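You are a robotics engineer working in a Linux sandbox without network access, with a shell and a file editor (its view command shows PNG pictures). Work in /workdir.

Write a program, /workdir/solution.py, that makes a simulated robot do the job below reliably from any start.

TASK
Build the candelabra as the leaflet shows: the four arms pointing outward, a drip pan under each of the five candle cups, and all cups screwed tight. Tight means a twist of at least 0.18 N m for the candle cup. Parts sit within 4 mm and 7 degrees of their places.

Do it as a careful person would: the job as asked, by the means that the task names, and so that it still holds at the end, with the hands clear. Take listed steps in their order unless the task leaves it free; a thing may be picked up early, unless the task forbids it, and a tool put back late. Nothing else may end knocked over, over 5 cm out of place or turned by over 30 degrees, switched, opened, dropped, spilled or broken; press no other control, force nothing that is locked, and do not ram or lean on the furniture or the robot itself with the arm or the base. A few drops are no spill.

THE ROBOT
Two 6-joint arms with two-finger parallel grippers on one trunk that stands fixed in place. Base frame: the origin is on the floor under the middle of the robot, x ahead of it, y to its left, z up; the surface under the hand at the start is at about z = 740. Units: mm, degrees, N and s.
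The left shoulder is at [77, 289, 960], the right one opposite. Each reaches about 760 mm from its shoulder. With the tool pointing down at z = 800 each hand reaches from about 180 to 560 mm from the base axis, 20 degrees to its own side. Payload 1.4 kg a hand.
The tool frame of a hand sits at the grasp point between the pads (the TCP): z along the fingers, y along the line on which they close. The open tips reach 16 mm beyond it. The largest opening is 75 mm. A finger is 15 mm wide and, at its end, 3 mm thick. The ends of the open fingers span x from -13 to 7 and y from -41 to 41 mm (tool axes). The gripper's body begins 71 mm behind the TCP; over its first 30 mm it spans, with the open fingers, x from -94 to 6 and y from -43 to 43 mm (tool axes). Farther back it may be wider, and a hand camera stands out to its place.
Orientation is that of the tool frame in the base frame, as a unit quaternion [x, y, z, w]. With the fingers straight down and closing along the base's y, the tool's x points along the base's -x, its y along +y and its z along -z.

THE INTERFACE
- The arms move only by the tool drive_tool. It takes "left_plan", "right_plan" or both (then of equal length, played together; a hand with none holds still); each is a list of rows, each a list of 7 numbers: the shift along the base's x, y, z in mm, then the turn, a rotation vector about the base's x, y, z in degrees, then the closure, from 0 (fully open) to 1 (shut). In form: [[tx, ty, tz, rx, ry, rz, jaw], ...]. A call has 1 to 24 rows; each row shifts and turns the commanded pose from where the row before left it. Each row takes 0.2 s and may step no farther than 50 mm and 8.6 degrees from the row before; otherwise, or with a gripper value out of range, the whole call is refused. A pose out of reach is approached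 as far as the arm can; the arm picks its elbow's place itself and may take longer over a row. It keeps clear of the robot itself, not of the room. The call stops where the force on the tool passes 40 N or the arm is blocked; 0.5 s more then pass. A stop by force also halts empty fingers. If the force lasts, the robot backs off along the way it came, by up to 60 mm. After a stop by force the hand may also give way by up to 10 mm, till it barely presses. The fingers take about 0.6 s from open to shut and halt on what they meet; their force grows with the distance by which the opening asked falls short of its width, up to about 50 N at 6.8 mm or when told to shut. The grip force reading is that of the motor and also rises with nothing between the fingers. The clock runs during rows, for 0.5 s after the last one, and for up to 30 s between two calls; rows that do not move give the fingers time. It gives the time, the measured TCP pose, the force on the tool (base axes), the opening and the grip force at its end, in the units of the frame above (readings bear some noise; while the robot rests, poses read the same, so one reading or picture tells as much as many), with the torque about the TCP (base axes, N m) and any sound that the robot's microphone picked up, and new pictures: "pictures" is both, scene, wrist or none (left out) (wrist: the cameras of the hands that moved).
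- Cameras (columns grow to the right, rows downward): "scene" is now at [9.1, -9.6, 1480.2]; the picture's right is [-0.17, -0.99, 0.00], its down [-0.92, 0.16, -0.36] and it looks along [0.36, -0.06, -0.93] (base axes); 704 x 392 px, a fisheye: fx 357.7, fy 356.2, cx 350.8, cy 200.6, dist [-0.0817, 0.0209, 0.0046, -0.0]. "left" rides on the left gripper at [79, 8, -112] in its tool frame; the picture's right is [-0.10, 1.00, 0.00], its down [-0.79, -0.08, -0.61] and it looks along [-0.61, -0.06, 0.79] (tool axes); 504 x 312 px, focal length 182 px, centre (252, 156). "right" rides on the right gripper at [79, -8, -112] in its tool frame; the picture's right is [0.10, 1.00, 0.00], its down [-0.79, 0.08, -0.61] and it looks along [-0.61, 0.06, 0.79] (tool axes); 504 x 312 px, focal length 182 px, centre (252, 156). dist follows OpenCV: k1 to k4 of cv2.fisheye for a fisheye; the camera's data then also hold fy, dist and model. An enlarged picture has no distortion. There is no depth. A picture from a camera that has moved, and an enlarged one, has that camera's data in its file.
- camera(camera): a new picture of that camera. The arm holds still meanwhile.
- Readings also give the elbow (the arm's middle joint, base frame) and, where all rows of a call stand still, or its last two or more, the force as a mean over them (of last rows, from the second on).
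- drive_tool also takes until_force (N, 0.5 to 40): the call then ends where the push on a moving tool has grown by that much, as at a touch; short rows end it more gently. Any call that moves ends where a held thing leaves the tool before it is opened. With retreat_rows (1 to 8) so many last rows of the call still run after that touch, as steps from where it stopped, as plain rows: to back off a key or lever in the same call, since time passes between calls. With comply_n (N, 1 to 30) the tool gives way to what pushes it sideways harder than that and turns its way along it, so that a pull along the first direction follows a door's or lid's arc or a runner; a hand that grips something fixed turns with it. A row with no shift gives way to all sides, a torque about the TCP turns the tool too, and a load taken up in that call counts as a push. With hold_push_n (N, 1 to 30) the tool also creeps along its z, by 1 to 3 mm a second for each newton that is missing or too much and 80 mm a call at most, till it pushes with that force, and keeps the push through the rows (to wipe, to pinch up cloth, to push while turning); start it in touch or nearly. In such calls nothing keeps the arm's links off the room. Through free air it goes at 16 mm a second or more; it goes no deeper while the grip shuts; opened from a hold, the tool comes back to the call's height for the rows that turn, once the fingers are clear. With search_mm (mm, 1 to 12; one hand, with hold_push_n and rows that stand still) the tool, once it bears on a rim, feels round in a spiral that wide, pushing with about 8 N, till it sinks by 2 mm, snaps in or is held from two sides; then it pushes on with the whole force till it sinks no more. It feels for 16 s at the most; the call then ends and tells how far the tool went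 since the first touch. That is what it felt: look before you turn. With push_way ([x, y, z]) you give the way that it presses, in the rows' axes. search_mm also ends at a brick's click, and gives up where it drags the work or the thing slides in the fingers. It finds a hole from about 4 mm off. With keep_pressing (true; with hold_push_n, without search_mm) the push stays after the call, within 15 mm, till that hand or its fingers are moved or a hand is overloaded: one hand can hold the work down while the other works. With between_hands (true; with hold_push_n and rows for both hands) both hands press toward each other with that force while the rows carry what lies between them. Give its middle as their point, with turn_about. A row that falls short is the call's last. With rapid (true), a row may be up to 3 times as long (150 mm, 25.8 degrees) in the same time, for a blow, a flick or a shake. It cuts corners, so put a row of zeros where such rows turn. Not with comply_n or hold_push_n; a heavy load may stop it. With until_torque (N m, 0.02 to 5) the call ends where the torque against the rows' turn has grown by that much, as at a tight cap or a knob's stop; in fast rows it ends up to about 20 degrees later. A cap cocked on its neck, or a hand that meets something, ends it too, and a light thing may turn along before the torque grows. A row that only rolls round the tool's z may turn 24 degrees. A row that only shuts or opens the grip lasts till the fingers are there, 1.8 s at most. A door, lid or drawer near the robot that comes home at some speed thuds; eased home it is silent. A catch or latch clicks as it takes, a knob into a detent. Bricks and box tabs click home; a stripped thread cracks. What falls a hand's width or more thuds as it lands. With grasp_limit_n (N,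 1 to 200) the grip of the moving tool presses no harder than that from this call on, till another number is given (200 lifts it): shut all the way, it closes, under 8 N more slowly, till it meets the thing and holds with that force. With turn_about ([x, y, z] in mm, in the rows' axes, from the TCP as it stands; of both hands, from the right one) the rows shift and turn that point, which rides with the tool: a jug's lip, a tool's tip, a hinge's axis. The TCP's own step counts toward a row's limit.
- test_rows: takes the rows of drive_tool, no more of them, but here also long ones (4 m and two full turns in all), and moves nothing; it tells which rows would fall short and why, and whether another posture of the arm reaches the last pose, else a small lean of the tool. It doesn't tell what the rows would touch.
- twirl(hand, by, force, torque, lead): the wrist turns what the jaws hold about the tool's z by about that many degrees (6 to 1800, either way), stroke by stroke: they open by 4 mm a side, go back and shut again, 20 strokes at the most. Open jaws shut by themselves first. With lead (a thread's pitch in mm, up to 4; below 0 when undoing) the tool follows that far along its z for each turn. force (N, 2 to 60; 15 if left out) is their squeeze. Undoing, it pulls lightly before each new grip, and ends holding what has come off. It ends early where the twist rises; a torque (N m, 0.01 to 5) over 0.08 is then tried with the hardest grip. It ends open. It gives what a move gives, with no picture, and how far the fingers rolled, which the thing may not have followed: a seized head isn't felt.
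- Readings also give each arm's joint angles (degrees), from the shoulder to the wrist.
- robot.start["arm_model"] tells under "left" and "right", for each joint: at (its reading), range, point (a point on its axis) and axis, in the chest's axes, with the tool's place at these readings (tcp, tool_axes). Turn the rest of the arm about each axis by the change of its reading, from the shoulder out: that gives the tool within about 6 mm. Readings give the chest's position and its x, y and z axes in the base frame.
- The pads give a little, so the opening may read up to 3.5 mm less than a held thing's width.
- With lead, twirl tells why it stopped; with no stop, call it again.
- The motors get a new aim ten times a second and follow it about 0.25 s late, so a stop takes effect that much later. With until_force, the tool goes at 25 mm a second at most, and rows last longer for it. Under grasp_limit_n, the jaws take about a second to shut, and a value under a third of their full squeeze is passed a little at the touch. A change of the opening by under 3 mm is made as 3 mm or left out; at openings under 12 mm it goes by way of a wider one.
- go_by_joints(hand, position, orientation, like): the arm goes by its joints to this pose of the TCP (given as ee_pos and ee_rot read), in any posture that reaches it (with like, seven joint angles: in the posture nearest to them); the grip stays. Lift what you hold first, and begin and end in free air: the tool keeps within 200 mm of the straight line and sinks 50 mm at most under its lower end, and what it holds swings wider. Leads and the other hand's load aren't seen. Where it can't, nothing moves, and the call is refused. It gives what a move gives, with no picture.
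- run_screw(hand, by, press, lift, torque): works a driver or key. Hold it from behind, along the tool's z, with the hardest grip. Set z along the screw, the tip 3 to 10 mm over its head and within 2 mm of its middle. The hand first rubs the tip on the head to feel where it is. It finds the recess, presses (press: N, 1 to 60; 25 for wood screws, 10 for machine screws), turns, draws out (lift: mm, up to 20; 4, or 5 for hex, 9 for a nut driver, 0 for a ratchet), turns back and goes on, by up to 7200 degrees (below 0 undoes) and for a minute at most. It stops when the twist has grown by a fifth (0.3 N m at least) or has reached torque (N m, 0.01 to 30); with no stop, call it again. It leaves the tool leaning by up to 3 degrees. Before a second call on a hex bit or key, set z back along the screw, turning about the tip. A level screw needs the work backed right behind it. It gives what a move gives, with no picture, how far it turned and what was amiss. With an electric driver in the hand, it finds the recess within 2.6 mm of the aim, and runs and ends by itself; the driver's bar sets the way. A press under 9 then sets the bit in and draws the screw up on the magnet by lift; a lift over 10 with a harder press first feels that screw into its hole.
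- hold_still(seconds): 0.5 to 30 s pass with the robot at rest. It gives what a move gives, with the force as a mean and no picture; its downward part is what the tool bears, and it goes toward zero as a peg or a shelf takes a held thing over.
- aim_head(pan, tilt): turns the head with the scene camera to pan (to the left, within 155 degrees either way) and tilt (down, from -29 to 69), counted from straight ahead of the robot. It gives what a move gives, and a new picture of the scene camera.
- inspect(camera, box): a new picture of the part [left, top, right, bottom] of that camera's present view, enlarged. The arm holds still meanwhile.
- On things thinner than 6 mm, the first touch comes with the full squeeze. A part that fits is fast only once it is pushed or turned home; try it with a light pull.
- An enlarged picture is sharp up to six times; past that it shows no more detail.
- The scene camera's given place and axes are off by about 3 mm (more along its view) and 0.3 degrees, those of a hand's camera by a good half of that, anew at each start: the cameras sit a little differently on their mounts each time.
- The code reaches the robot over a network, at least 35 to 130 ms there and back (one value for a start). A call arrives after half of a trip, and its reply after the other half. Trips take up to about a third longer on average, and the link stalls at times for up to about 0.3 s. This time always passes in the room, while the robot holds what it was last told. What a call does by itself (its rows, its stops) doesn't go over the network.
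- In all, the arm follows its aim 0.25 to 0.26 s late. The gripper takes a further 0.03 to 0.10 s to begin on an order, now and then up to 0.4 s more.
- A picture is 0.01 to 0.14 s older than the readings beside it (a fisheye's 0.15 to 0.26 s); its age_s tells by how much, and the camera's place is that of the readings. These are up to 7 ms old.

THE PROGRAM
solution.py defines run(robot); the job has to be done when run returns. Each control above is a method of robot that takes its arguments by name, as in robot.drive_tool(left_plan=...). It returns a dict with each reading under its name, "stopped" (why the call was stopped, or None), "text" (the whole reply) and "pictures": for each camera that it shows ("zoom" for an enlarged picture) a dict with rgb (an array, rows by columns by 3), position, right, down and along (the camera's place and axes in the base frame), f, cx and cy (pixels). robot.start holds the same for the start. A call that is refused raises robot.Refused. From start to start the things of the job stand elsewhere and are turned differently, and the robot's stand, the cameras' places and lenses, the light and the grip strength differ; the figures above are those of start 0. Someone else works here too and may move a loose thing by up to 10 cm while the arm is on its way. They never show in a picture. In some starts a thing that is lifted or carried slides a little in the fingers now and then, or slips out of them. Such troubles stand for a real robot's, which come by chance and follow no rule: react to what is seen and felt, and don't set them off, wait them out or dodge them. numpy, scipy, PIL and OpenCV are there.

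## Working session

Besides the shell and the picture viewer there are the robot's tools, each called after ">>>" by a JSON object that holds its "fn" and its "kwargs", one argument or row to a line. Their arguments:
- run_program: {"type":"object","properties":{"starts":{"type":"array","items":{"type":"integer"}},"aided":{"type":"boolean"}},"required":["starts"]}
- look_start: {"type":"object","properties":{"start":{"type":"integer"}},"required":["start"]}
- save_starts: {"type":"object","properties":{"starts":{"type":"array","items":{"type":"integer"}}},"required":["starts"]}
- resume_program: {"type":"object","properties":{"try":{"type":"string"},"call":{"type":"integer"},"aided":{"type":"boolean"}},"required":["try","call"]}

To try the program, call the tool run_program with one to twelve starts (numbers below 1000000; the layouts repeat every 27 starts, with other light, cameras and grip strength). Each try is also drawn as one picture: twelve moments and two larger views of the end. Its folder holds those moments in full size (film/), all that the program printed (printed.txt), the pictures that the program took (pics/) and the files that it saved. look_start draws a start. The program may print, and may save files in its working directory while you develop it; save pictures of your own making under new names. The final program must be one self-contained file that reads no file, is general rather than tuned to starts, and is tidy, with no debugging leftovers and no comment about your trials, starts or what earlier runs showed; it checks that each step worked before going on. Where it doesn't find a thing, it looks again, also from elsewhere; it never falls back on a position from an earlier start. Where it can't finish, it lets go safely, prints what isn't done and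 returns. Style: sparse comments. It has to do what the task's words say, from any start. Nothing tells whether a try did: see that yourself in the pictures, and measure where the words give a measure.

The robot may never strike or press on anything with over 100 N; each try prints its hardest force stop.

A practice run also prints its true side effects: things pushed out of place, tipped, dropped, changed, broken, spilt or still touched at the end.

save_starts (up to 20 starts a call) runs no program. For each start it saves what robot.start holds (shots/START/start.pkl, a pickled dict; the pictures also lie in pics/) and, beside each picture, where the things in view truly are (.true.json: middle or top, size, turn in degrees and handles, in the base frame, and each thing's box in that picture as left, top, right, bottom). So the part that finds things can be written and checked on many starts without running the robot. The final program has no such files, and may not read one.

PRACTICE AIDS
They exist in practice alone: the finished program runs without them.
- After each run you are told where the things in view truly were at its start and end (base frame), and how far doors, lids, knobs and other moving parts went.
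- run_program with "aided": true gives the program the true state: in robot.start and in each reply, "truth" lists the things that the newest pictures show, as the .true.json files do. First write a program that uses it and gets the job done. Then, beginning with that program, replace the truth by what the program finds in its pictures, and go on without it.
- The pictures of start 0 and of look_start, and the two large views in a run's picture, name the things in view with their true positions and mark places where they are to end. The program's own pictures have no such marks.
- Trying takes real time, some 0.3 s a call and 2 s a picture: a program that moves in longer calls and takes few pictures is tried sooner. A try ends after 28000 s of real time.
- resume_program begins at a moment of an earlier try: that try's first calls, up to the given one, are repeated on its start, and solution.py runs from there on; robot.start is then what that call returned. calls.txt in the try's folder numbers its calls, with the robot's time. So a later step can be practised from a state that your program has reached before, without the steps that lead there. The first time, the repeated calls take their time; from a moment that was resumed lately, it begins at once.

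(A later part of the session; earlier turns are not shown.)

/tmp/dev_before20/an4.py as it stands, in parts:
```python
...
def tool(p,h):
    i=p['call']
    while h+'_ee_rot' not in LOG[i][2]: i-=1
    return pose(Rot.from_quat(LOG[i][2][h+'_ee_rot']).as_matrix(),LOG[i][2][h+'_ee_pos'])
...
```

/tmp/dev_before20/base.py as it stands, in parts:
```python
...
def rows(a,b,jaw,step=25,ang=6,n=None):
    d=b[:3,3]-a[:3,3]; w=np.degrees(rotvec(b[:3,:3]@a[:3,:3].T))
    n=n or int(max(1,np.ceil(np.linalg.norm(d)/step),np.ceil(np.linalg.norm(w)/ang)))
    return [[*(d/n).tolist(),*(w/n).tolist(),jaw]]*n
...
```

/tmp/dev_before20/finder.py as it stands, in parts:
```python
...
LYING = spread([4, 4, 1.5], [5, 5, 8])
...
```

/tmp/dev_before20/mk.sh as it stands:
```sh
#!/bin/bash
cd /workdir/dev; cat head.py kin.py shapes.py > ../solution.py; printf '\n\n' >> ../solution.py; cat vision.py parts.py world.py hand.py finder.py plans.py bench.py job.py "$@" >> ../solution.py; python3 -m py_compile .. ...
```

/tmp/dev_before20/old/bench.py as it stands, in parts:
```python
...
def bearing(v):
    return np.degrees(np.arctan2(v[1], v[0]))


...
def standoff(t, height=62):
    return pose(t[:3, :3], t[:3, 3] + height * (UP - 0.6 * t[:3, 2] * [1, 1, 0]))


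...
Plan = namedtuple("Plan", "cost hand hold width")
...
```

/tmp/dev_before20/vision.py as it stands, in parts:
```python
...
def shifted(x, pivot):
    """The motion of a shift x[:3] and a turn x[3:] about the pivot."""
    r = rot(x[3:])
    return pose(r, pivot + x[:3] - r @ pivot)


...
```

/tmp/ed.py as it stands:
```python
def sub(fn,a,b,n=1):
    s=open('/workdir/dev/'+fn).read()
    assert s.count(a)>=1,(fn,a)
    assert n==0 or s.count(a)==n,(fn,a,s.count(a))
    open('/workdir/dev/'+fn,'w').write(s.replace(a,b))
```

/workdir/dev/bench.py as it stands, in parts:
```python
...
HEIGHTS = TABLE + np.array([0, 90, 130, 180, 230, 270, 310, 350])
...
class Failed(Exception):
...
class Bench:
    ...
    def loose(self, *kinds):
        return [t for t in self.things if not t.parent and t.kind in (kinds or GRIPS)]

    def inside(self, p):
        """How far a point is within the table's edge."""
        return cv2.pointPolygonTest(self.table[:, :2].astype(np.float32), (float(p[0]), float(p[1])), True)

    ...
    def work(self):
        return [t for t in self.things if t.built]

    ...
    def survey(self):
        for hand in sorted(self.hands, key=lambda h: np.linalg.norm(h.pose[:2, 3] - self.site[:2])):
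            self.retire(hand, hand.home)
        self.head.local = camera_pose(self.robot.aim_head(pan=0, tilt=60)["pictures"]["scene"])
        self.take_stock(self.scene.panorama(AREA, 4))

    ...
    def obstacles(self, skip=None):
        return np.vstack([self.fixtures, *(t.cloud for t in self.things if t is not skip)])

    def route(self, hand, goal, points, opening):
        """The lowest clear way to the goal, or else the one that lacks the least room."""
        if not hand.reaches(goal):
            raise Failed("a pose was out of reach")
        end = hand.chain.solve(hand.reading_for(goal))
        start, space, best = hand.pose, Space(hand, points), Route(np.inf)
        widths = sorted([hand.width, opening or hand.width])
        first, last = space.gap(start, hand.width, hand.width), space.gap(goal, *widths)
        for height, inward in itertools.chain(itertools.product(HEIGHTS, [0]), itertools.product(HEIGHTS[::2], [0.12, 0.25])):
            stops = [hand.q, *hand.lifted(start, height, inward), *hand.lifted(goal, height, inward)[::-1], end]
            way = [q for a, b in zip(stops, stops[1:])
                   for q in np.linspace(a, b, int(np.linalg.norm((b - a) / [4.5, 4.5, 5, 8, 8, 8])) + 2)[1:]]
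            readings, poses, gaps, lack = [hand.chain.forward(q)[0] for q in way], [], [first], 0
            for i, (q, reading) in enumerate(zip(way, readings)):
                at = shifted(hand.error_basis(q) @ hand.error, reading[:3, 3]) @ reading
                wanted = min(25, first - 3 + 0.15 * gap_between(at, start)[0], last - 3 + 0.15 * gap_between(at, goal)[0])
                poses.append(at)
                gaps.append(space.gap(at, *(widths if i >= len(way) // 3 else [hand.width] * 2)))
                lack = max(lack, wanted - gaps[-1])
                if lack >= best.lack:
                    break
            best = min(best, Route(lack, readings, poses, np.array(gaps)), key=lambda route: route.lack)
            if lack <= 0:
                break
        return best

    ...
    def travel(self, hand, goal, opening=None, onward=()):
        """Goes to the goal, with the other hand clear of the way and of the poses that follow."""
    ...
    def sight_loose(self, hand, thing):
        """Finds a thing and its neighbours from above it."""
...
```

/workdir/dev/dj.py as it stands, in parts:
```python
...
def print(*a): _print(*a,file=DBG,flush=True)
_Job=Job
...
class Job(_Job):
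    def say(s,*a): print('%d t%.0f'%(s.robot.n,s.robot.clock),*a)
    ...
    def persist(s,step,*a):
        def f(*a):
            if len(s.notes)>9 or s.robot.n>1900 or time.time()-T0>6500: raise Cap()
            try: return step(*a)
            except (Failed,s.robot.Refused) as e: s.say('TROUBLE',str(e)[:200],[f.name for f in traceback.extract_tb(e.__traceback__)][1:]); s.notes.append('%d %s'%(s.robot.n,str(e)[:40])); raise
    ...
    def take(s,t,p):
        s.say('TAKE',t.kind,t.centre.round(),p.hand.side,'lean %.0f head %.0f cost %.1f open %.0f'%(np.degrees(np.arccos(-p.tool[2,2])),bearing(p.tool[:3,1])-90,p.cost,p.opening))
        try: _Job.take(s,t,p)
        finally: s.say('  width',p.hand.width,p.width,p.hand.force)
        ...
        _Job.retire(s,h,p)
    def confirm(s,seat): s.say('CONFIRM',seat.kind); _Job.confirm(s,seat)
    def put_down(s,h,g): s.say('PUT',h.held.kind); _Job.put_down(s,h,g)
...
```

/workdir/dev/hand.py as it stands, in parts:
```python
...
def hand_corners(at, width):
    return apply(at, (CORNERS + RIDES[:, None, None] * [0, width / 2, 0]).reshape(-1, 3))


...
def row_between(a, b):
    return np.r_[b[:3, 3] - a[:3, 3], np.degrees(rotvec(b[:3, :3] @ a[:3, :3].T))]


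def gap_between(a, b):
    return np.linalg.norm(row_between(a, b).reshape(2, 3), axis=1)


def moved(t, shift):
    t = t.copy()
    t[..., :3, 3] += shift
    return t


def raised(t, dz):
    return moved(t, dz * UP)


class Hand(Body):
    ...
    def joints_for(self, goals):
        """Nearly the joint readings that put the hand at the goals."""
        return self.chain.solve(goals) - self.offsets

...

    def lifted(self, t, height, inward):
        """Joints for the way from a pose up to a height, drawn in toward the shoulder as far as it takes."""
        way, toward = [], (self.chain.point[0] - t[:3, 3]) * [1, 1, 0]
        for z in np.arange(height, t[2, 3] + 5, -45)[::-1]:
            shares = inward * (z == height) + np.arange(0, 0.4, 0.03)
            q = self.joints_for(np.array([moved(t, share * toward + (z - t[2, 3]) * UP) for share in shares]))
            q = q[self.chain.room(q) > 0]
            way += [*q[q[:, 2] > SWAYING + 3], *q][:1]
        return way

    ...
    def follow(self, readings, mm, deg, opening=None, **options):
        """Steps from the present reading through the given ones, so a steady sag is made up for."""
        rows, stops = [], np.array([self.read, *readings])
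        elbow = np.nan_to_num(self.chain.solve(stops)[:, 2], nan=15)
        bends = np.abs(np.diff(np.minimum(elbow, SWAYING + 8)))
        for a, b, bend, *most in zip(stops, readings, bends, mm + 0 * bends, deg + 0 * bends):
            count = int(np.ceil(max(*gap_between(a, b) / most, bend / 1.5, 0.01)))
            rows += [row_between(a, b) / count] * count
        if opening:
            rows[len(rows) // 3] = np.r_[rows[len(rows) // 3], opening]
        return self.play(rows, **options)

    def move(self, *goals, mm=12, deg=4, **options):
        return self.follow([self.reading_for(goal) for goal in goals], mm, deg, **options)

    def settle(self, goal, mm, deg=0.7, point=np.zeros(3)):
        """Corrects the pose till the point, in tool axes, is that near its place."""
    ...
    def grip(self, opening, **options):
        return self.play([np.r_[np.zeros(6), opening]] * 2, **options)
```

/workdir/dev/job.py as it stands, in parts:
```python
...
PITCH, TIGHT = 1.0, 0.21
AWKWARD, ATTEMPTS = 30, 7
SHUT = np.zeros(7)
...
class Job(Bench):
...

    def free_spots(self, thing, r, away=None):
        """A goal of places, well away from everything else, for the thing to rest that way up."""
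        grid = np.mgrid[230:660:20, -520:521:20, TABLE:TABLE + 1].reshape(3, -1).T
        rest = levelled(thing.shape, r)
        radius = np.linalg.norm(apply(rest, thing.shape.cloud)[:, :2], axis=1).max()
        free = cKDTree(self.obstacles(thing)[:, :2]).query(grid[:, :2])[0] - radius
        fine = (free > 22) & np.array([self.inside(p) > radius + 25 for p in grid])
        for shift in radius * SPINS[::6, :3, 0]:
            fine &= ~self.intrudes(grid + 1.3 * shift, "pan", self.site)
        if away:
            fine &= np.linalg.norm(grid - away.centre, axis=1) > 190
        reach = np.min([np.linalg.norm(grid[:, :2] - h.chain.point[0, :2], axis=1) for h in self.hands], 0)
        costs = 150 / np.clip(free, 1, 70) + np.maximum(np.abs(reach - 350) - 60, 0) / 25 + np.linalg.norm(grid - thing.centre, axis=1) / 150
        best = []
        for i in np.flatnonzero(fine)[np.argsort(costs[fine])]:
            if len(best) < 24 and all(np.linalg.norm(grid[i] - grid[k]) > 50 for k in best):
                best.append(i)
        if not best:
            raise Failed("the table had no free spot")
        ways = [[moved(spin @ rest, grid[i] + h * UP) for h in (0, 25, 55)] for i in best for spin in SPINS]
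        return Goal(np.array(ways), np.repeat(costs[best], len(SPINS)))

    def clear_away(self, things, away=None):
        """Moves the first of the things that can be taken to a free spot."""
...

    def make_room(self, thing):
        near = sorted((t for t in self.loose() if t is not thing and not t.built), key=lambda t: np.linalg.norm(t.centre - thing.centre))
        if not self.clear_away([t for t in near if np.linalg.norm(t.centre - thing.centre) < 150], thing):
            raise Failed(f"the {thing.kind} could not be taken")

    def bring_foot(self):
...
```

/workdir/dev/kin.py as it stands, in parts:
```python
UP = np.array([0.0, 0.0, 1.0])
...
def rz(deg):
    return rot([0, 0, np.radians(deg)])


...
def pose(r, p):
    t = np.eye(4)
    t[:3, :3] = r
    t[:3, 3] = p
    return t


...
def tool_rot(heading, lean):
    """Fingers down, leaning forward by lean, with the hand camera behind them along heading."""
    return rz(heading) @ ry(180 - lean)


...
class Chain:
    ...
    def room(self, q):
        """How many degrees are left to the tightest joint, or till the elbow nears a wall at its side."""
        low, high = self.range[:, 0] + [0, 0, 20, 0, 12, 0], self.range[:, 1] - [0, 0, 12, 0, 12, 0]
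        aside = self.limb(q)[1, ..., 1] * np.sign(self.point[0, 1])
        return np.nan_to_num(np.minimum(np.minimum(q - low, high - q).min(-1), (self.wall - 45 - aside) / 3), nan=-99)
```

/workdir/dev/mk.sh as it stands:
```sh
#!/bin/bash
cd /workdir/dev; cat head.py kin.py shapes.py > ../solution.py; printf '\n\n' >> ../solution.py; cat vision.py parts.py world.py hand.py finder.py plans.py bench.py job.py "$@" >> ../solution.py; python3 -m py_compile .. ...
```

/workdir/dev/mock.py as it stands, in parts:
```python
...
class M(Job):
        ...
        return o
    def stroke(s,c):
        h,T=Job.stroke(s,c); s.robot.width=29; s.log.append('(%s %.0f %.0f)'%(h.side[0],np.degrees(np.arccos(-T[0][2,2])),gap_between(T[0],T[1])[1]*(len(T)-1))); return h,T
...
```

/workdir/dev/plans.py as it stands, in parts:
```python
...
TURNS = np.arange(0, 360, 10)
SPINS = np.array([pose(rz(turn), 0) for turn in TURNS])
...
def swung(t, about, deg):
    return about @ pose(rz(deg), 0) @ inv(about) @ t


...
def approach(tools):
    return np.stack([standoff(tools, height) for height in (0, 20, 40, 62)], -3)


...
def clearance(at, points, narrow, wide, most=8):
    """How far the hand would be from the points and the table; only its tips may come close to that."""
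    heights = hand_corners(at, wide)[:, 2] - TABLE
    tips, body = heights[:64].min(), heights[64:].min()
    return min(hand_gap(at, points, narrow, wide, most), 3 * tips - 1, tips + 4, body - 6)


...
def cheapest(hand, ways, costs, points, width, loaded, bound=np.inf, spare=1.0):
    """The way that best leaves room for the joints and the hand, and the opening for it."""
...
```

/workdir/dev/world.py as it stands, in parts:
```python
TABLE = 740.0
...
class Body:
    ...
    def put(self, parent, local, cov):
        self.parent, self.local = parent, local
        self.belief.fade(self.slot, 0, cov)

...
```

```bash
cd /workdir/dev; cat > /tmp/e3.py <<'E'
exec(open('/tmp/ed.py').read())
sub('hand.py','''        for a, b, bend, *most in zip(stops, readings, bends, mm + 0 * bends, deg + 0 * bends):
            count = int(np.ceil(max(*gap_between(a, b) / most, bend / 1.5, 0.01)))
            rows += [row_between(a, b) / count] * count
        if opening:
            rows[len(rows) // 3] = np.r_[rows[len(rows) // 3], opening]
''','''        for i, (a, b, bend, *most) in enumerate(zip(stops, readings, bends, mm + 0 * bends, deg + 0 * bends)):
            count = int(np.ceil(max(*gap_between(a, b) / most, bend / 1.5, 0.01)))
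            rows += [np.r_[row_between(a, b) / count, opening if opening and i >= len(readings) // 3 else self.opening]] * count
''')
sub('hand.py','''    def lifted(self, t, height, inward):
        """Joints for the way from a pose up to a height, drawn in toward the shoulder as far as it takes."""
        way, toward = [], (self.chain.point[0] - t[:3, 3]) * [1, 1, 0]
        for z in np.arange(height, t[2, 3] + 5, -45)[::-1]:
            shares = inward * (z == height) + np.arange(0, 0.4, 0.03)
            q = self.joints_for(np.array([moved(t, share * toward + (z - t[2, 3]) * UP) for share in shares]))
''','''    def lifted(self, t, height, inward, aside):
        """Joints for the way from a pose aside and up to a height, drawn in toward the shoulder as far as it takes."""
        way, toward = [], (self.chain.point[0] - t[:3, 3]) * [1, 1, 0]
        for z in [t[2, 3] + 5] * bool(aside.any()) + list(np.arange(height, t[2, 3] + 5, -45)[::-1]):
            shares = inward * (z == height) + np.arange(0, 0.4, 0.03)
            q = self.joints_for(np.array([moved(t, aside + share * toward + (z - t[2, 3]) * UP) for share in shares]))
''')
sub('bench.py','''        for height, inward in itertools.chain(itertools.product(HEIGHTS, [0]), itertools.product(HEIGHTS[::2], [0.12, 0.25])):
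            stops = [hand.q, *hand.lifted(start, height, inward), *hand.lifted(goal, height, inward)[::-1], end]
''','''        outward = [rz(bearing(t[:3, 3] - self.site - 30 * t[:3, 2]))[:, 0] for t in (start, goal)]
        for (inward, aside), height in itertools.product([(0, 0), (0.12, 0), (0, 45), (0.25, 0)], HEIGHTS):
            up, down = (hand.lifted(t, height, inward, aside * out) for t, out in zip((start, goal), outward))
            stops = [hand.q, *up, *down[::-1], end]
''')
sub('job.py','''    def make_room(self, thing):
        near = sorted((t for t in self.loose() if t is not thing and not t.built), key=lambda t: np.linalg.norm(t.centre - thing.centre))
        if not self.clear_away([t for t in near if np.linalg.norm(t.centre - thing.centre) < 150], thing):
            raise Failed(f"the {thing.kind} could not be taken")
''','''    def pushes(self, thing):
        """Ways to push a thing to where it has more room: a cost, where the fingertips start, and their stroke."""
        cloud, tree, found = thing.cloud - thing.centre * [1, 1, 0], cKDTree(self.obstacles(thing)[:, :2]), []
        tall = cloud[:, 2].max() - TABLE
        gap = min(tree.query(thing.cloud[:, :2])[0].min(), 8) - 2
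        for way, side in SPINS[::3, :3, :2].transpose(0, 2, 1):
            gaps = [tree.query((thing.cloud + s * way)[:, :2])[0].min() for s in np.linspace(0, SHOVE, 8)]
            end = thing.centre + SHOVE * way
            if min(gaps) > gap and self.inside(end) > thing.shape.radius + 15:
                cost = (self.stretch(end) + self.beyond(end) - min(gaps[-1], 80) + max(0, 170 - np.linalg.norm(end - self.site))) / 5
                for offset in (0, -0.4 * thing.shape.radius, 0.4 * thing.shape.radius):
                    back = 12 + tall - (cloud[np.abs(cloud @ side - offset) < 16] @ way).min()
                    found.append((cost + abs(offset) / 4, thing.centre + offset * side - back * way, (SHOVE + 8 + tall) * way))
        return sorted(found, key=lambda push: push[0])

    def shove(self, thing):
        """Pushes a thing along the table with the fingertips."""
        tips = np.array([pose(tool_rot(heading, lean), 0) for heading in TURNS[::2] for lean in (0, 15, 30, 45)])
        tips[:, :3, 3] = [[0, 0, TABLE + 3 - hand_corners(t, 0)[:, 2].min()] - 15 * t[:3, 2] * [1, 1, 0] for t in tips]
        best, others, centre = Plan(np.inf), self.obstacles(thing), thing.centre
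        for (cost, start, stroke), hand in itertools.product(self.pushes(thing), self.hands):
            down = approach(moved(tips, start * [1, 1, 0]))
            ways = np.concatenate([down[:, ::-1], moved(down[:, :1], stroke / 2), moved(down, stroke)], 1)
            choice = cheapest(hand, ways, np.full(len(ways), cost), others, 0, False, best.cost)
            if choice.opening:
                best = Plan(choice.cost, hand, ways[choice.index], opening=choice.opening)
        if best.hand:
            self.travel(best.hand, best.tool[0], best.opening, best.tool)
            self.sight_loose(best.hand, thing)
            way = moved(best.tool, (thing.centre - centre) * [1, 1, 0])
            best.hand.move(*way[1:4], mm=8)
            best.hand.settle(way[3], 1.5)
            best.hand.move(way[5], mm=5, until_force=12)
            best.hand.move(standoff(best.hand.pose))
            thing.put(None, moved(thing.pose, way[5, :3, 3] - way[3, :3, 3]), LYING)
            self.survey()
        return best.hand

    def make_room(self, thing):
        """Moves a neighbour away from a thing that cannot be taken, or else pushes the thing itself."""
        near = sorted((t for t in self.loose() if t is not thing and not t.built), key=lambda t: np.linalg.norm(t.centre - thing.centre))
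        near = [t for t in near if np.linalg.norm(t.centre - thing.centre) < 150]
        fallen = thing.pose[2, 2] < 0.9
        if not (fallen and self.shove(thing) or self.clear_away(near, thing) or not fallen and self.shove(thing)):
            raise Failed(f"the {thing.kind} could not be taken")
'''.replace('self.stretch(end) + self.beyond(end)','self.stretch(end)'))
sub('job.py','''        reach = np.min([np.linalg.norm(grid[:, :2] - h.chain.point[0, :2], axis=1) for h in self.hands], 0)
        costs = 150 / np.clip(free, 1, 70) + np.maximum(np.abs(reach - 350) - 60, 0) / 25 +''','''        costs = 150 / np.clip(free, 1, 70) + self.stretch(grid) / 25 +''')
sub('job.py','''    def free_spots(self''','''    def stretch(self, points):
        """How far the points are from where a hand works best."""
        reach = np.min([np.linalg.norm(points[..., :2] - h.chain.point[0, :2], axis=-1) for h in self.hands], 0)
        return np.maximum(np.abs(reach - 350) - 60, 0)

    def free_spots(self''')
sub('job.py','AWKWARD, ATTEMPTS = 30, 7','AWKWARD, ATTEMPTS, SHOVE = 30, 7, 70')
sub('mock.py','''    def stroke(s,c):''','''    def shove(s,t):
        a=t.centre; h=Job.shove(s,t)
        if h: t.local=swung(t.local,pose(np.eye(3),t.centre),np.random.uniform(-40,40)); s.log.append('SHOVE%s%s'%(h.side[0],(t.centre-a)[:2].round()))
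        return h
    def stroke(s,c):''')
E
python3 /tmp/e3.py; (python3 mock2.py arm 0 8 > /tmp/o1.txt 2>&1 & python3 mock2.py arm 8 16 > /tmp/o2.txt 2>&1; wait); cat /tmp/o1.txt /tmp/o2.txt | cut -c1-250
```

```text
    RECOVER ('the arm could not be taken', ['advance', 'mount', 'choose', 'make_room'])
0 arm 0 FAILED site [375. -15.] at [440.  29.] d 78 hd -35 40s cupL10/5> neckL20/8>
1 arm 1 ok site [375.  15.] at [500.  85.] d 143 hd 149 26s armL30/61*>_ armL35/30> armL30/4
2 arm 2 ok site [360.  15.] at [281. 101.] d 117 hd 128 5s armR4/49>_ armR20/23
    !! gap -1.5 room 53 left [435. 114. 760.] arm from [491.  81. 760.] to [409. 129. 760.] other [ 315. -256.  985.] [] ['shove', 'shove', 'move', 'follow']
    !! gap 0.7 room 57 left [408. 129. 770.] arm from [409. 129. 760.] to [400. 132. 822.] other [ 315. -256.  985.] [] ['shove', 'shove', 'move', 'follow']
3 arm 3 ok site [360.   0.] at [427.  98.] d 119 hd 145 10s SHOVEl[-82.  47.] armL15/59*>_ armR30/29
4 arm 4 ok site [360. -15.] at [475. 183.] d 229 hd 132 35s armL11/49*>_ armL35/30> armL15/5
5 arm 5 ok site [360.  30.] at [261. 148.] d 154 hd 134 7s armL35/31> armL5/11
6 arm 6 ok site [360.  15.] at [519. 159.] d 215 hd -1 19s armL6/54>_ armL35/29> armL30/3
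    !! gap -1.8 room 36 right [632. -17. 758.] arm from [632. -62. 758.] to [632.  33. 758.] other [390. 241. 985.] [] ['shove', 'shove', 'move', 'follow']
    !! gap 0.8 room 39 right [630.  31. 764.] arm from [632.  33. 758.] to [611.  16. 820.] other [390. 241. 985.] [] ['shove', 'shove', 'move', 'follow']
    !! gap -1.4 room 45 left [615. 143. 759.] arm from [615.  78. 759.] to [615. 173. 759.] other [ 390. -271.  985.] ['SHOVEr[ 0. 95.]'] ['shove', 'shove', 'move', 'follow']
    !! gap -1.7 room 48 left [654. 203. 758.] arm from [699. 203. 758.] to [604. 203. 758.] other [ 390. -271.  985.] ['SHOVEl[ 0. 95.]'] ['shove', 'shove', 'move', 'follow']
7 arm 7 ok site [435. -15.] at [640.  14.] d 207 hd -49 53s SHOVEr[ 0. 95.] SHOVEl[ 0. 95.] SHOVEl[-95.  -0.] armL6/52*>_ armL35/30> armL25/8
8 arm 8 ok site [390.  15.] at [499.  64.] d 120 hd -28 7s armL6/48*>_ armL15/22
9 arm 9 ok site [360.  30.] at [309. 150.] d 130 hd -34 7s armR30/48*>_ armR15/23
    !! gap -1.6 room 51 left [435. 122. 760.] arm from [504.  82. 760.] to [422. 129. 760.] other [ 330. -256.  985.] [] ['shove', 'shove', 'move', 'follow']
10 arm 10 ok site [375.   0.] at [439.  99.] d 118 hd -67 30s SHOVEl[-82.  47.] armL15/54>_ armL35/28> armL15/3
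11 arm 11 ok site [375. -60.] at [536. -58.] d 161 hd -22 18s armR30/56>_ armL35/38> armL20/12
    !! gap -1.5 room 39 left [283. 263. 759.] arm from [283. 323. 759.] to [283. 228. 759.] other [ 315. -256.  985.] [] ['shove', 'shove', 'move', 'follow']
12 arm 12 ok site [360.   0.] at [283. 287.] d 297 hd 5 11s SHOVEl[  0. -95.] armL20/23
    !! gap -1.4 room 55 left [647. 157. 758.] arm from [647. 107. 758.] to [647. 202. 758.] other [ 315. -271.  985.] [] ['shove', 'shove', 'move', 'follow']
    !! gap -1.4 room 46 left [675. 240. 758.] arm from [705. 257. 758.] to [623. 210. 758.] other [ 315. -271.  985.] ['SHOVEl[ 0. 95.]'] ['shove', 'shove', 'move', 'follow']
    !! gap -2.0 room 52 left [605. 153. 759.] arm from [620. 127. 759.] to [573. 209. 759.] other [ 315. -271.  985.] ['SHOVEl[-82. -47.]'] ['shove', 'shove', 'move', 'follow']
13 arm 13 ok site [360. -15.] at [675. 136.] d 349 hd -23 56s SHOVEl[ 0. 95.] SHOVEl[-82. -47.] SHOVEl[-47.  82.] armL30/51*>_ armL35/29> armL15/3
14 arm 14 ok site [375.   0.] at [406. 154.] d 157 hd 179 0s armL15/23
    !! gap -1.7 room 55 right [523.  -1. 759.] arm from [523. -61. 759.] to [523.  34. 759.] other [330. 271. 985.] [] ['shove', 'shove', 'move', 'follow']
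15 arm 15 ok site [375.  15.] at [529.  -1.] d 155 hd 49 29s SHOVEr[ 0. 95.] armL15/53>_ armL35/28> armL15/3
```

```bash
cd /workdir/dev; cat > inj.py <<'E'
_J2=Job
class Job(_J2):
    todo=None
    def pick(s,t,p):
        _J2.pick(s,t,p)
        if s.todo is None:
            s.rng=np.random.default_rng(int(abs(s.robot.start['left_ee_pos'][0])*10)); s.todo=['arm',*s.rng.choice(['stem','neck','hub','bead'],1),*s.rng.choice(['cup','pan'],1)]; s.shoved=False
        if t.kind in s.todo and s.foot.pose[:3,3].round(-1).tolist()==s.site.round(-1).tolist() and s.inside(t.centre)>110 and (t.kind!='arm' or len(s.work())>4):
            s.todo.remove(t.kind); h=p.hand; s.say('INJECT',t.kind,t.centre.round())
            g=raised(h.pose,25); ax=t.pose[:3,0] if t.kind=='arm' else h.pose[:3,1]
            for a in (35,-35,20,-20,0):
                e=shifted(np.r_[0,0,0,np.radians(a)*ax],t.centre+25*UP)@g
                if h.chain.room(h.joints_for(e))>3 and clearance(e,s.obstacles(t),0,75)>6: break
            h.move(g,e); h.grip(h.width+20); h.held=None; s.things.remove(t); h.move(raised(h.pose,20))
            raise Failed('injected')
    def choose(s,seats):
        for t in s.loose(seats[0].kind):
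            if t.pose[2,2]<.9 and s.todo is not None and not s.shoved: s.shoved=True; s.shove(t); break
        return _J2.choose(s,seats)
E
python3 - <<'E'
exec(open('/tmp/ed.py').read())
sub('dj.py','''    def confirm(s,seat):''','''    def shove(s,t):
        s.say('SHOVE',t.kind,t.centre.round(),'%.2f'%t.pose[2,2]); return _Job.shove(s,t)
    def better_pose(s,v,t,tries):
        b=_Job.better_pose(s,v,t,tries); print('     better',t.kind,gap_between(b[0],t.pose) if b else None); return b
    def confirm(s,seat):''')
sub('dj.py',"s.say('TAKE',t.kind,t.centre.round(),","s.say('TAKE',t.kind,t.centre.round(),'%.2f'%t.pose[2,2],")
sub('dj.py',"len(s.notes)>9 or s.robot.n>1900","len(s.notes)>11 or s.robot.n>2100")
E
./mk.sh rec.py dj.py inj.py; (python3 mock.py 2 7 11 17 > /tmp/o1.txt 2>&1 & python3 mock2.py cup 0 6 > /tmp/o2.txt 2>&1; python3 mock2.py pan 0 4 x >> /tmp/o2.txt 2>&1; wait); cat /tmp/o1.txt /tmp/o2.txt | grep -v "shove', 'move" | cut -c1-250
```

```text
Still running in the background as job /tmp/bash_jobs.1000/6b0eefa12bd5 (pid 7865).
```

```bash
cat /tmp/o1.txt | tail -30; echo ----; cat /tmp/o2.txt | tail -30; ls /tmp/bash_jobs.1000/6b0eefa12bd5; cat /tmp/bash_jobs.1000/6b0eefa12bd5/rc; ps aux | grep python | head
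```

```text
2 ok el 35 site [360.  15.] 1014s robot 618 calls 67s cpu panR15/4> panR15/4> armL20/9> cupL10/4> footL40/2 stemL45/8v40 beadL35/2v8 hubL25/2 armL30/3 armL15/4 armL30/8 armR20/10 neckL20/4 panR15/0 cupL15/4 (l 10 170) panR15/0 panR15/0 panR15/0 panR25/6 cupL10/5 (l 10 170) cupR15/5 (r 10 170) cupR5/7 (r 10 170) cupR50/13 (r 10 170)
7 ok el 38 site [435. -15.] 894s robot 566 calls 34s cpu panL20/6> stemL40/6> footR45/2 stemL45/6v40 beadL35/2v8 hubL30/3 armR20/7 armL25/12 armR20/12 armL50/24 neckL20/4 panR20/1 cupR20/5 (r 30 140) panL15/0 panR15/0 panR30/3 panR40/4 cupR10/4 (r 10 170) cupR15/4 (r 10 160) cupR20/5 (r 25 140) cupR35/8 (l 30 140)
11 ok el 26 site [375. -60.] 907s robot 570 calls 42s cpu armR20/6> armR20/11> footR40/1 stemR45/6v40 beadL35/2v8 hubL50/14 armR30/3 armL20/5 armR30/5 armL30/12 neckL20/4 panR15/0 cupR15/4 (r 10 170) panR15/0 panR15/0 panR20/1 panR25/2 cupR10/3 (r 10 170) cupR10/4 (r 10 170) cupR10/4 (r 10 170) cupR40/9 (r 20 150)
    !! gap -6.5 room 22 left [330. 271. 985.] hand from [464. 259. 985.] to [330. 271. 985.] other [323.  70. 956.] ['cupR15/4'] ['park', 'retire', 'run_along', 'follow']
17 ok el 44 site [375.  15.] 940s robot 580 calls 38s cpu panR15/6> cupR10/5> footR40/2 stemL40/6v48 beadL35/2v8 hubR45/6 armL15/2 armR15/3 armL15/6 armL30/6 neckL20/4 panR15/0 cupR20/5 (l 10 170) panR15/0 panR15/0 panR15/1 panR25/2 cupR15/4 (r 10 170) cupR15/4 (r 10 170) cupR10/4 (r 10 170) cupR30/6 (l 10 170)
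----
0 cup 0 ok site [375. -15.] at [ 437. -111.] d 114 hd -121 7s cupR45/15> cupR15/4
1 cup 1 ok site [375.  15.] at [ 560. -118.] d 228 hd 62 18s cupR35/19>_ cupR35/8
2 cup 2 ok site [360.  15.] at [ 382. -108.] d 125 hd -8 1s cupR19/8
3 cup 3 ok site [360.   0.] at [354. -83.] d 83 hd 66 10s cupR46/17>_ cupR5/6
4 cup 4 ok site [360. -15.] at [ 505. -124.] d 181 hd 46 16s cupR10/17>_ cupR35/8
    RECOVER ('the cup could not be taken', ['advance', 'mount', 'choose', 'make_room'])
5 cup 5 FAILED site [360.  30.] at [431.  77.] d 85 hd 48 82s 
    !! gap -1.9 room 50 right [ 339. -204.  759.] pan from [ 301. -204.  759.] to [ 392. -204.  759.] other [330. 241. 985.] [] ['shove', 'shove', 'move', 'follow']
    !! gap -1.9 room 41 right [ 440. -203.  759.] pan from [ 440. -155.  759.] to [ 440. -246.  759.] other [330. 241. 985.] ['SHOVEr[91.  0.]'] ['shove', 'shove', 'move', 'follow']
    !! gap -1.5 room 37 right [ 432. -295.  759.] pan from [ 489. -295.  759.] to [ 398. -295.  759.] other [330. 241. 985.] ['SHOVEr[  0. -91.]'] ['shove', 'shove', 'move', 'follow']
    !! gap -1.5 room 45 right [ 334. -295.  759.] pan from [ 301. -295.  759.] to [ 392. -295.  759.] other [330. 241. 985.] ['SHOVEr[-91.   0.]'] ['shove', 'shove', 'move', 'follow']
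    !! gap -1.9 room 37 right [ 441. -295.  759.] pan from [ 489. -295.  759.] to [ 398. -295.  759.] other [330. 241. 985.] ['SHOVEr[91.  0.]'] ['shove', 'shove', 'move', 'follow']
    !! gap -1.6 room 45 right [ 334. -295.  759.] pan from [ 301. -295.  759.] to [ 392. -295.  759.] other [330. 241. 985.] ['SHOVEr[-91.   0.]'] ['shove', 'shove', 'move', 'follow']
    !! gap -1.6 room 37 right [ 432. -295.  759.] pan from [ 489. -295.  759.] to [ 398. -295.  759.] other [330. 241. 985.] ['SHOVEr[91.  0.]'] ['shove', 'shove', 'move', 'follow']
    RECOVER ('no grasp served for a pan', ['advance', 'mount', 'choose'])
0 pan 0 FAILED site [375. -15.] at [ 350. -204.] d 191 hd -67 454s SHOVEr[91.  0.] SHOVEr[  0. -91.] SHOVEr[-91.   0.] SHOVEr[91.  0.] SHOVEr[-91.   0.] SHOVEr[91.  0.] SHOVEr[-91.   0.]
    !! gap -1.8 room 58 right [ 481. -184.  760.] pan from [ 512. -237.  760.] to [ 466. -159.  760.] other [330. 271. 985.] [] ['shove', 'shove', 'move', 'follow']
    !! gap -1.7 room 28 right [ 469. -115.  758.] pan from [ 490. -103.  758.] to [ 411. -148.  758.] other [330. 271. 985.] ['SHOVEr[-45.  79.]'] ['shove', 'shove', 'move', 'follow']
    !! gap -1.8 room 32 right [ 362. -161.  759.] pan from [ 362. -118.  759.] to [ 362. -209.  759.] other [330. 271. 985.] ['SHOVEr[-79. -45.]'] ['shove', 'shove', 'move', 'follow']
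    !! gap -2.0 room 55 right [ 367. -276.  759.] pan from [ 367. -204.  759.] to [ 367. -295.  759.] other [330. 271. 985.] ['SHOVEr[  0. -91.]'] ['shove', 'shove', 'move', 'follow']
    !! gap -2.0 room 53 right [ 375. -330.  759.] pan from [ 392. -301.  759.] to [ 346. -380.  759.] other [330. 271. 985.] ['SHOVEr[  0. -91.]'] ['shove', 'shove', 'move', 'follow']
    !! gap -1.9 room 47 right [ 324. -425.  759.] pan from [ 298. -380.  759.] to [ 343. -458.  759.] other [330. 271. 985.] ['SHOVEr[-45. -79.]'] ['shove', 'shove', 'move', 'follow']
    !! gap -1.9 room 37 right [ 353. -501.  759.] pan from [ 319. -520.  759.] to [ 398. -475.  759.] other [330. 271. 985.] ['SHOVEr[ 45. -79.]'] ['shove', 'shove', 'move', 'follow']
    RECOVER ('no grasp served for a pan', ['advance', 'mount', 'choose'])
1 pan 1 FAILED site [375.  15.] at [ 491. -195.] d 240 hd 152 423s SHOVEr[-45.  79.] SHOVEr[-79. -45.] SHOVEr[  0. -91.] SHOVEr[  0. -91.] SHOVEr[-45. -79.] SHOVEr[ 45. -79.] SHOVEr[79. 45.]
pid
stderr
stdout
waiter
agent     7909  0.0  0.0   4320  2656 ?        S    02:46   0:00 grep pythoncat: /tmp/bash_jobs.1000/6b0eefa12bd5/rc: No such file or directory
```

```bash
cd /workdir/dev; cat mk.sh; wc -l *.py; cat head.py kin.py shapes.py
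```

```text
#!/bin/bash
cd /workdir/dev; cat head.py kin.py shapes.py > ../solution.py; printf '\n\n' >> ../solution.py; cat vision.py parts.py world.py hand.py finder.py plans.py bench.py job.py "$@" >> ../solution.py; python3 -m py_compile ../solution.py; rm -rf ../__pycache__
    46 an1.py
    15 an10.py
    24 an2.py
    14 an3.py
    91 an4.py
    19 an5.py
    45 an6.py
    16 an7.py
    32 an8.py
    15 an9.py
    60 base.py
   380 bench.py
     6 d7.py
    12 dbg.py
    29 dims0.py
    70 dj.py
    15 e1.py
    23 e2.py
    36 e3.py
   181 finder.py
    15 h1.py
   252 hand.py
    12 head.py
    19 inj.py
     9 ins.py
   499 job.py
   115 kin.py
    17 lay.py
    10 ld.py
    13 lg.py
    78 mock.py
    36 mock2.py
    44 parts.py
   157 plans.py
    19 pv.py
    38 rec.py
    22 rp.py
   101 shapes.py
    15 t.py
    13 t2.py
    10 t3.py
     9 t4.py
     7 tr.py
   174 vision.py
   143 world.py
    75 x1.py
    15 x2.py
    13 x3.py
    26 x4.py
    24 x5.py
    32 x6.py
    11 x7.py
    14 x8.py
  3166 total
import itertools
from collections import namedtuple
from contextlib import contextmanager

import cv2
import numpy as np
from scipy import ndimage
from scipy.linalg import block_diag
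from scipy.optimize import linear_sum_assignment
from scipy.spatial import ConvexHull, cKDTree
from scipy.spatial.transform import Rotation as Rot

UP = np.array([0.0, 0.0, 1.0])
JOINTS = [0, 1, 3, 4, 5, 6]


def rot(v):
    """Rotation matrix of a rotation vector in radians."""
    a = float(np.sqrt(v[0] * v[0] + v[1] * v[1] + v[2] * v[2]))
    if a < 1e-12:
        return np.eye(3)
    x, y, z = v[0] / a, v[1] / a, v[2] / a
    k = np.array([[0, -z, y], [z, 0, -x], [-y, x, 0]])
    return np.eye(3) + np.sin(a) * k + (1 - np.cos(a)) * k @ k


def rotvec(m):
    return Rot.from_matrix(m).as_rotvec()


def rz(deg):
    return rot([0, 0, np.radians(deg)])


def ry(deg):
    return rot([0, np.radians(deg), 0])


def pose(r, p):
    t = np.eye(4)
    t[:3, :3] = r
    t[:3, 3] = p
    return t


def inv(t):
    return pose(t[:3, :3].T, -t[:3, :3].T @ t[:3, 3])


def tool_rot(heading, lean):
    """Fingers down, leaning forward by lean, with the hand camera behind them along heading."""
    return rz(heading) @ ry(180 - lean)


def bearing(v):
    return np.degrees(np.arctan2(v[..., 1], v[..., 0]))


def wrapped(deg):
    return (deg + 180) % 360 - 180


class Chain:
    """An arm: a yaw joint, three pitch joints, a side joint and a roll joint."""

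    def __init__(self, model, chest):
        self.at = np.array(model["at"])[JOINTS]
        self.range = np.array(model["range"])[JOINTS]
        self.point = np.array(model["point"])[JOINTS] + chest
        axis = np.array(model["axis"])[JOINTS]
        self.axis = axis / np.linalg.norm(axis, axis=1, keepdims=True)
        u, _, vt = np.linalg.svd(np.array(model["tool_axes"]).T)
        self.tool = pose(u @ vt, np.array(model["tcp"]) + chest)
        wrist = self.point[5] + self.axis[5] * (self.axis[5] @ (self.point[4] - self.point[5]))
        self.wrist = (wrist - self.tool[:3, 3]) @ self.tool[:3, :3]
        out = np.cross(self.axis[1], UP)
        self.links = np.diff((np.vstack([self.point[:4], wrist]) @ (out + 1j * UP)))
        self.sense = np.sign([self.axis[0, 2], 1, 1, 1, np.cross(self.axis[4], self.tool[:3, 2]) @ self.axis[1],
                              self.axis[5] @ self.tool[:3, 2]])
        self.zero = self.angles(self.tool[None])[0]
        self.wall = 1000.0

    def forward(self, q):
        r, p = np.eye(3), np.zeros(3)
        points, axes = [], []
        for a, c, d in zip(self.axis, self.point, np.radians(q - self.at)):
            points.append(r @ c + p)
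            axes.append(r @ a)
            s = rot(a * d)
            p = p + r @ (c - s @ c)
            r = r @ s
        return pose(r, p) @ self.tool, np.array(points), np.array(axes)

    def angles(self, goals):
        wrist = goals[:, :3, 3] + goals[:, :3, :3] @ self.wrist - self.point[0]
        yaw = np.arctan2(wrist[:, 1], wrist[:, 0])
        out = np.stack([np.cos(yaw), np.sin(yaw), 0 * yaw], 1)
        side, z = np.cross(UP, out), goals[:, :3, 2]
        plane = out + 1j * UP
        way = (z * plane).sum(1)
        reach = (wrist * plane).sum(1) - self.links[0] - abs(self.links[3]) * way / (abs(way) + 1e-9)
        a, b, c = abs(self.links[1]), abs(self.links[2]), abs(reach)
        with np.errstate(invalid="ignore"):
            upper = np.angle(reach) + np.arccos((a * a + c * c - b * b) / (2 * a * c))
            bend = np.pi - np.arccos((a * a + b * b - c * c) / (2 * a * b))
        hinge = np.cross(side, z)
        roll = np.arctan2((hinge * goals[:, :3, 1]).sum(1), -(hinge * goals[:, :3, 0]).sum(1))
        return np.degrees(np.stack([yaw, -upper, bend, upper - bend - np.angle(way), np.arcsin((z * side).sum(1)), roll], 1))

    def solve(self, goals):
        """The joint angles for tool poses, whatever the joints' ranges; NaN where too far away."""
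        middle = self.range.mean(1)
        q = middle + wrapped(self.at + self.sense * (self.angles(goals.reshape(-1, 4, 4)) - self.zero) - middle)
        return q.reshape(*goals.shape[:-2], 6)

    def limb(self, q):
        """Where the shoulder, the elbow and the wrist are."""
        yaw, upper, bend = np.moveaxis(np.radians(self.zero + self.sense * (q - self.at))[..., :3], -1, 0)
        steps = [self.links[0] + 0 * yaw, abs(self.links[1]) * np.exp(-1j * upper), abs(self.links[2]) * np.exp(-1j * (upper + bend))]
        plane = np.cumsum(steps, 0)
        return self.point[0] + np.stack([plane.real * np.cos(yaw), plane.real * np.sin(yaw), plane.imag], -1)

    def room(self, q):
        """How many degrees are left to the tightest joint, or till the elbow nears a wall at its side."""
        low, high = self.range[:, 0] + [0, 0, 20, 0, 12, 0], self.range[:, 1] - [0, 0, 12, 0, 12, 0]
        aside = self.limb(q)[1, ..., 1] * np.sign(self.point[0, 1])
        return np.nan_to_num(np.minimum(np.minimum(q - low, high - q).min(-1), (self.wall - 45 - aside) / 3), nan=-99)


def lathe(profile, x=0.0, sides=48):
    a = np.arange(sides) * 2 * np.pi / sides
    r, z = np.array(profile, float).T[:, :, None]
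    return np.stack([x + r * np.cos(a), r * np.sin(a), z + 0 * a], -1)


def prism(levels, x=0.0, y=0.0):
    """Rectangular rings, each given as (half length, half width, z)."""
    corners = [(1, 1), (-1, 1), (-1, -1), (1, -1)]
    return np.array([[(x + i * a, y + j * b, z) for i, j in corners] for a, b, z in levels], float)


def block(a, b, z0, z1, x=0.0):
    return prism([(0, 0, z0), (a, b, z0), (a, b, z1), (0, 0, z1)], x)


def pocket(a, b, z, depth, x, y):
    return prism([(a + 0.2, b + 0.2, z), (a, b, z), (a, b, z - depth)], x, y)


def tube(path, radius, sides=16):
    p = np.array([(x, 0, z) for x, z in path], float)
    t = np.gradient(p, axis=0)
    side = np.cross([0, 1, 0], t / np.linalg.norm(t, axis=1, keepdims=True))
    a = (np.arange(sides) * 2 * np.pi / sides)[None, :, None]
    return p[:, None] + radius * (np.cos(a) * side[:, None] + np.sin(a) * np.array([0, 1, 0]))


def mesh_edges(rings, crease):
    """Samples along a swept mesh's edges: place, direction, both face normals, sharpness, length."""
    after = np.roll(rings, -1, 1)
    normal = np.cross(after[1:] - rings[:-1], rings[1:] - after[:-1])
    normal /= np.linalg.norm(normal, axis=2, keepdims=True) + 1e-12
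    a = np.vstack([rings[1:-1].reshape(-1, 3), rings[:-1].reshape(-1, 3)])
    b = np.vstack([after[1:-1].reshape(-1, 3), rings[1:].reshape(-1, 3)])
    n0 = np.vstack([normal[:-1].reshape(-1, 3), np.roll(normal, 1, 1).reshape(-1, 3)])
    n1 = np.vstack([normal[1:].reshape(-1, 3), normal.reshape(-1, 3)])
    length = np.linalg.norm(b - a, axis=1)
    count = np.where(length > 0.3, np.maximum(1, np.round(length / 2)), 0).astype(int)
    i = np.repeat(np.arange(len(a)), count)
    t = (np.arange(len(i)) - np.repeat(np.cumsum(count) - count, count) + 0.5) / count[i]
    sharp = (n0 * n1).sum(1) < np.cos(np.radians(crease))
    return a[i] + t[:, None] * (b - a)[i], (b - a)[i] / length[i, None], n0[i], n1[i], sharp[i], length[i] / count[i]


class Shape:
    """A part's surface, with a map of its inside: by radius and height, or as half its thickness."""

    CELL = 0.25

    def __init__(self, meshes, profile=None, crease=48):
        self.meshes, self.round = meshes, profile is not None
        parts = [mesh_edges(m, crease) for m in meshes]
        self.p, self.d, self.n0, self.n1, self.sharp, self.length = map(np.concatenate, zip(*parts))
        corners = np.vstack([m.reshape(-1, 3) for m in meshes])
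        self.low, self.high = corners.min(0), corners.max(0)
        self.middle = (self.low + self.high) / 2
        self.radius = np.linalg.norm(corners - self.middle, axis=1).max()
        self.cloud = self.p[np.unique(np.round(self.p / 4), axis=0, return_index=True)[1]]
        self.origin = self.low[[0, 2]] - 1
        self.half = np.zeros(((self.high - self.low)[[0, 2]] / self.CELL + 9).astype(int), np.float32)
        if self.round:
            self.paint(np.array(profile), np.inf)
        else:
            for m in meshes:
                quads = np.stack([m[:-1], m[1:], np.roll(m[1:], 1, 1), np.roll(m[:-1], 1, 1)], 2)
                for q in quads.reshape(-1, 4, 3):
                    self.paint(q[:, [0, 2]], np.abs(q[:, 1]).mean() - 0.6)
        self.half = ndimage.minimum_filter(self.half, 5)

    def paint(self, outline, value):
        mask = np.zeros(self.half.shape, np.uint8)
        cv2.fillPoly(mask, [np.round((outline - self.origin) / self.CELL).astype(np.int32)[:, ::-1]], 1)
        self.half[(mask > 0) & (self.half < value)] = value

    def contains(self, p):
        across = np.hypot(p[..., 0], p[..., 1]) if self.round else p[..., 0]
        i = np.clip(((across - self.origin[0]) / self.CELL + 0.5).astype(int), 0, self.half.shape[0] - 1)
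        k = np.clip(((p[..., 2] - self.origin[1]) / self.CELL + 0.5).astype(int), 0, self.half.shape[1] - 1)
        return np.abs(p[..., 1]) < self.half[i, k]

    def hides(self, p, eye):
        """Which of the points cannot be seen from the eye, all in the part's own axes."""
        ray = eye - p
        ray /= np.linalg.norm(ray, axis=1, keepdims=True)
        with np.errstate(divide="ignore", invalid="ignore"):
            a, b = (self.low - p) / ray, (self.high - p) / ray
        near, far = np.maximum(np.fmin(a, b).max(1), 0), np.fmax(a, b).min(1)
        hidden = far > near
        if hidden.any():
            steps = np.linspace(0, 1, int(np.clip((far - near)[hidden].max() / 1.2, 4, 70)))
            t = near[hidden, None] + (far - near)[hidden, None] * steps
            hidden[hidden] = self.contains(p[hidden, None] + t[..., None] * ray[hidden, None]).any(1)
        return hidden


def turned(profile, extra=(), crease=48):
    inside = profile if profile[0][0] else [(-2, profile[0][1]), *profile, (-2, profile[-1][1])]
    return Shape([lathe(profile), *extra], inside, crease)
```

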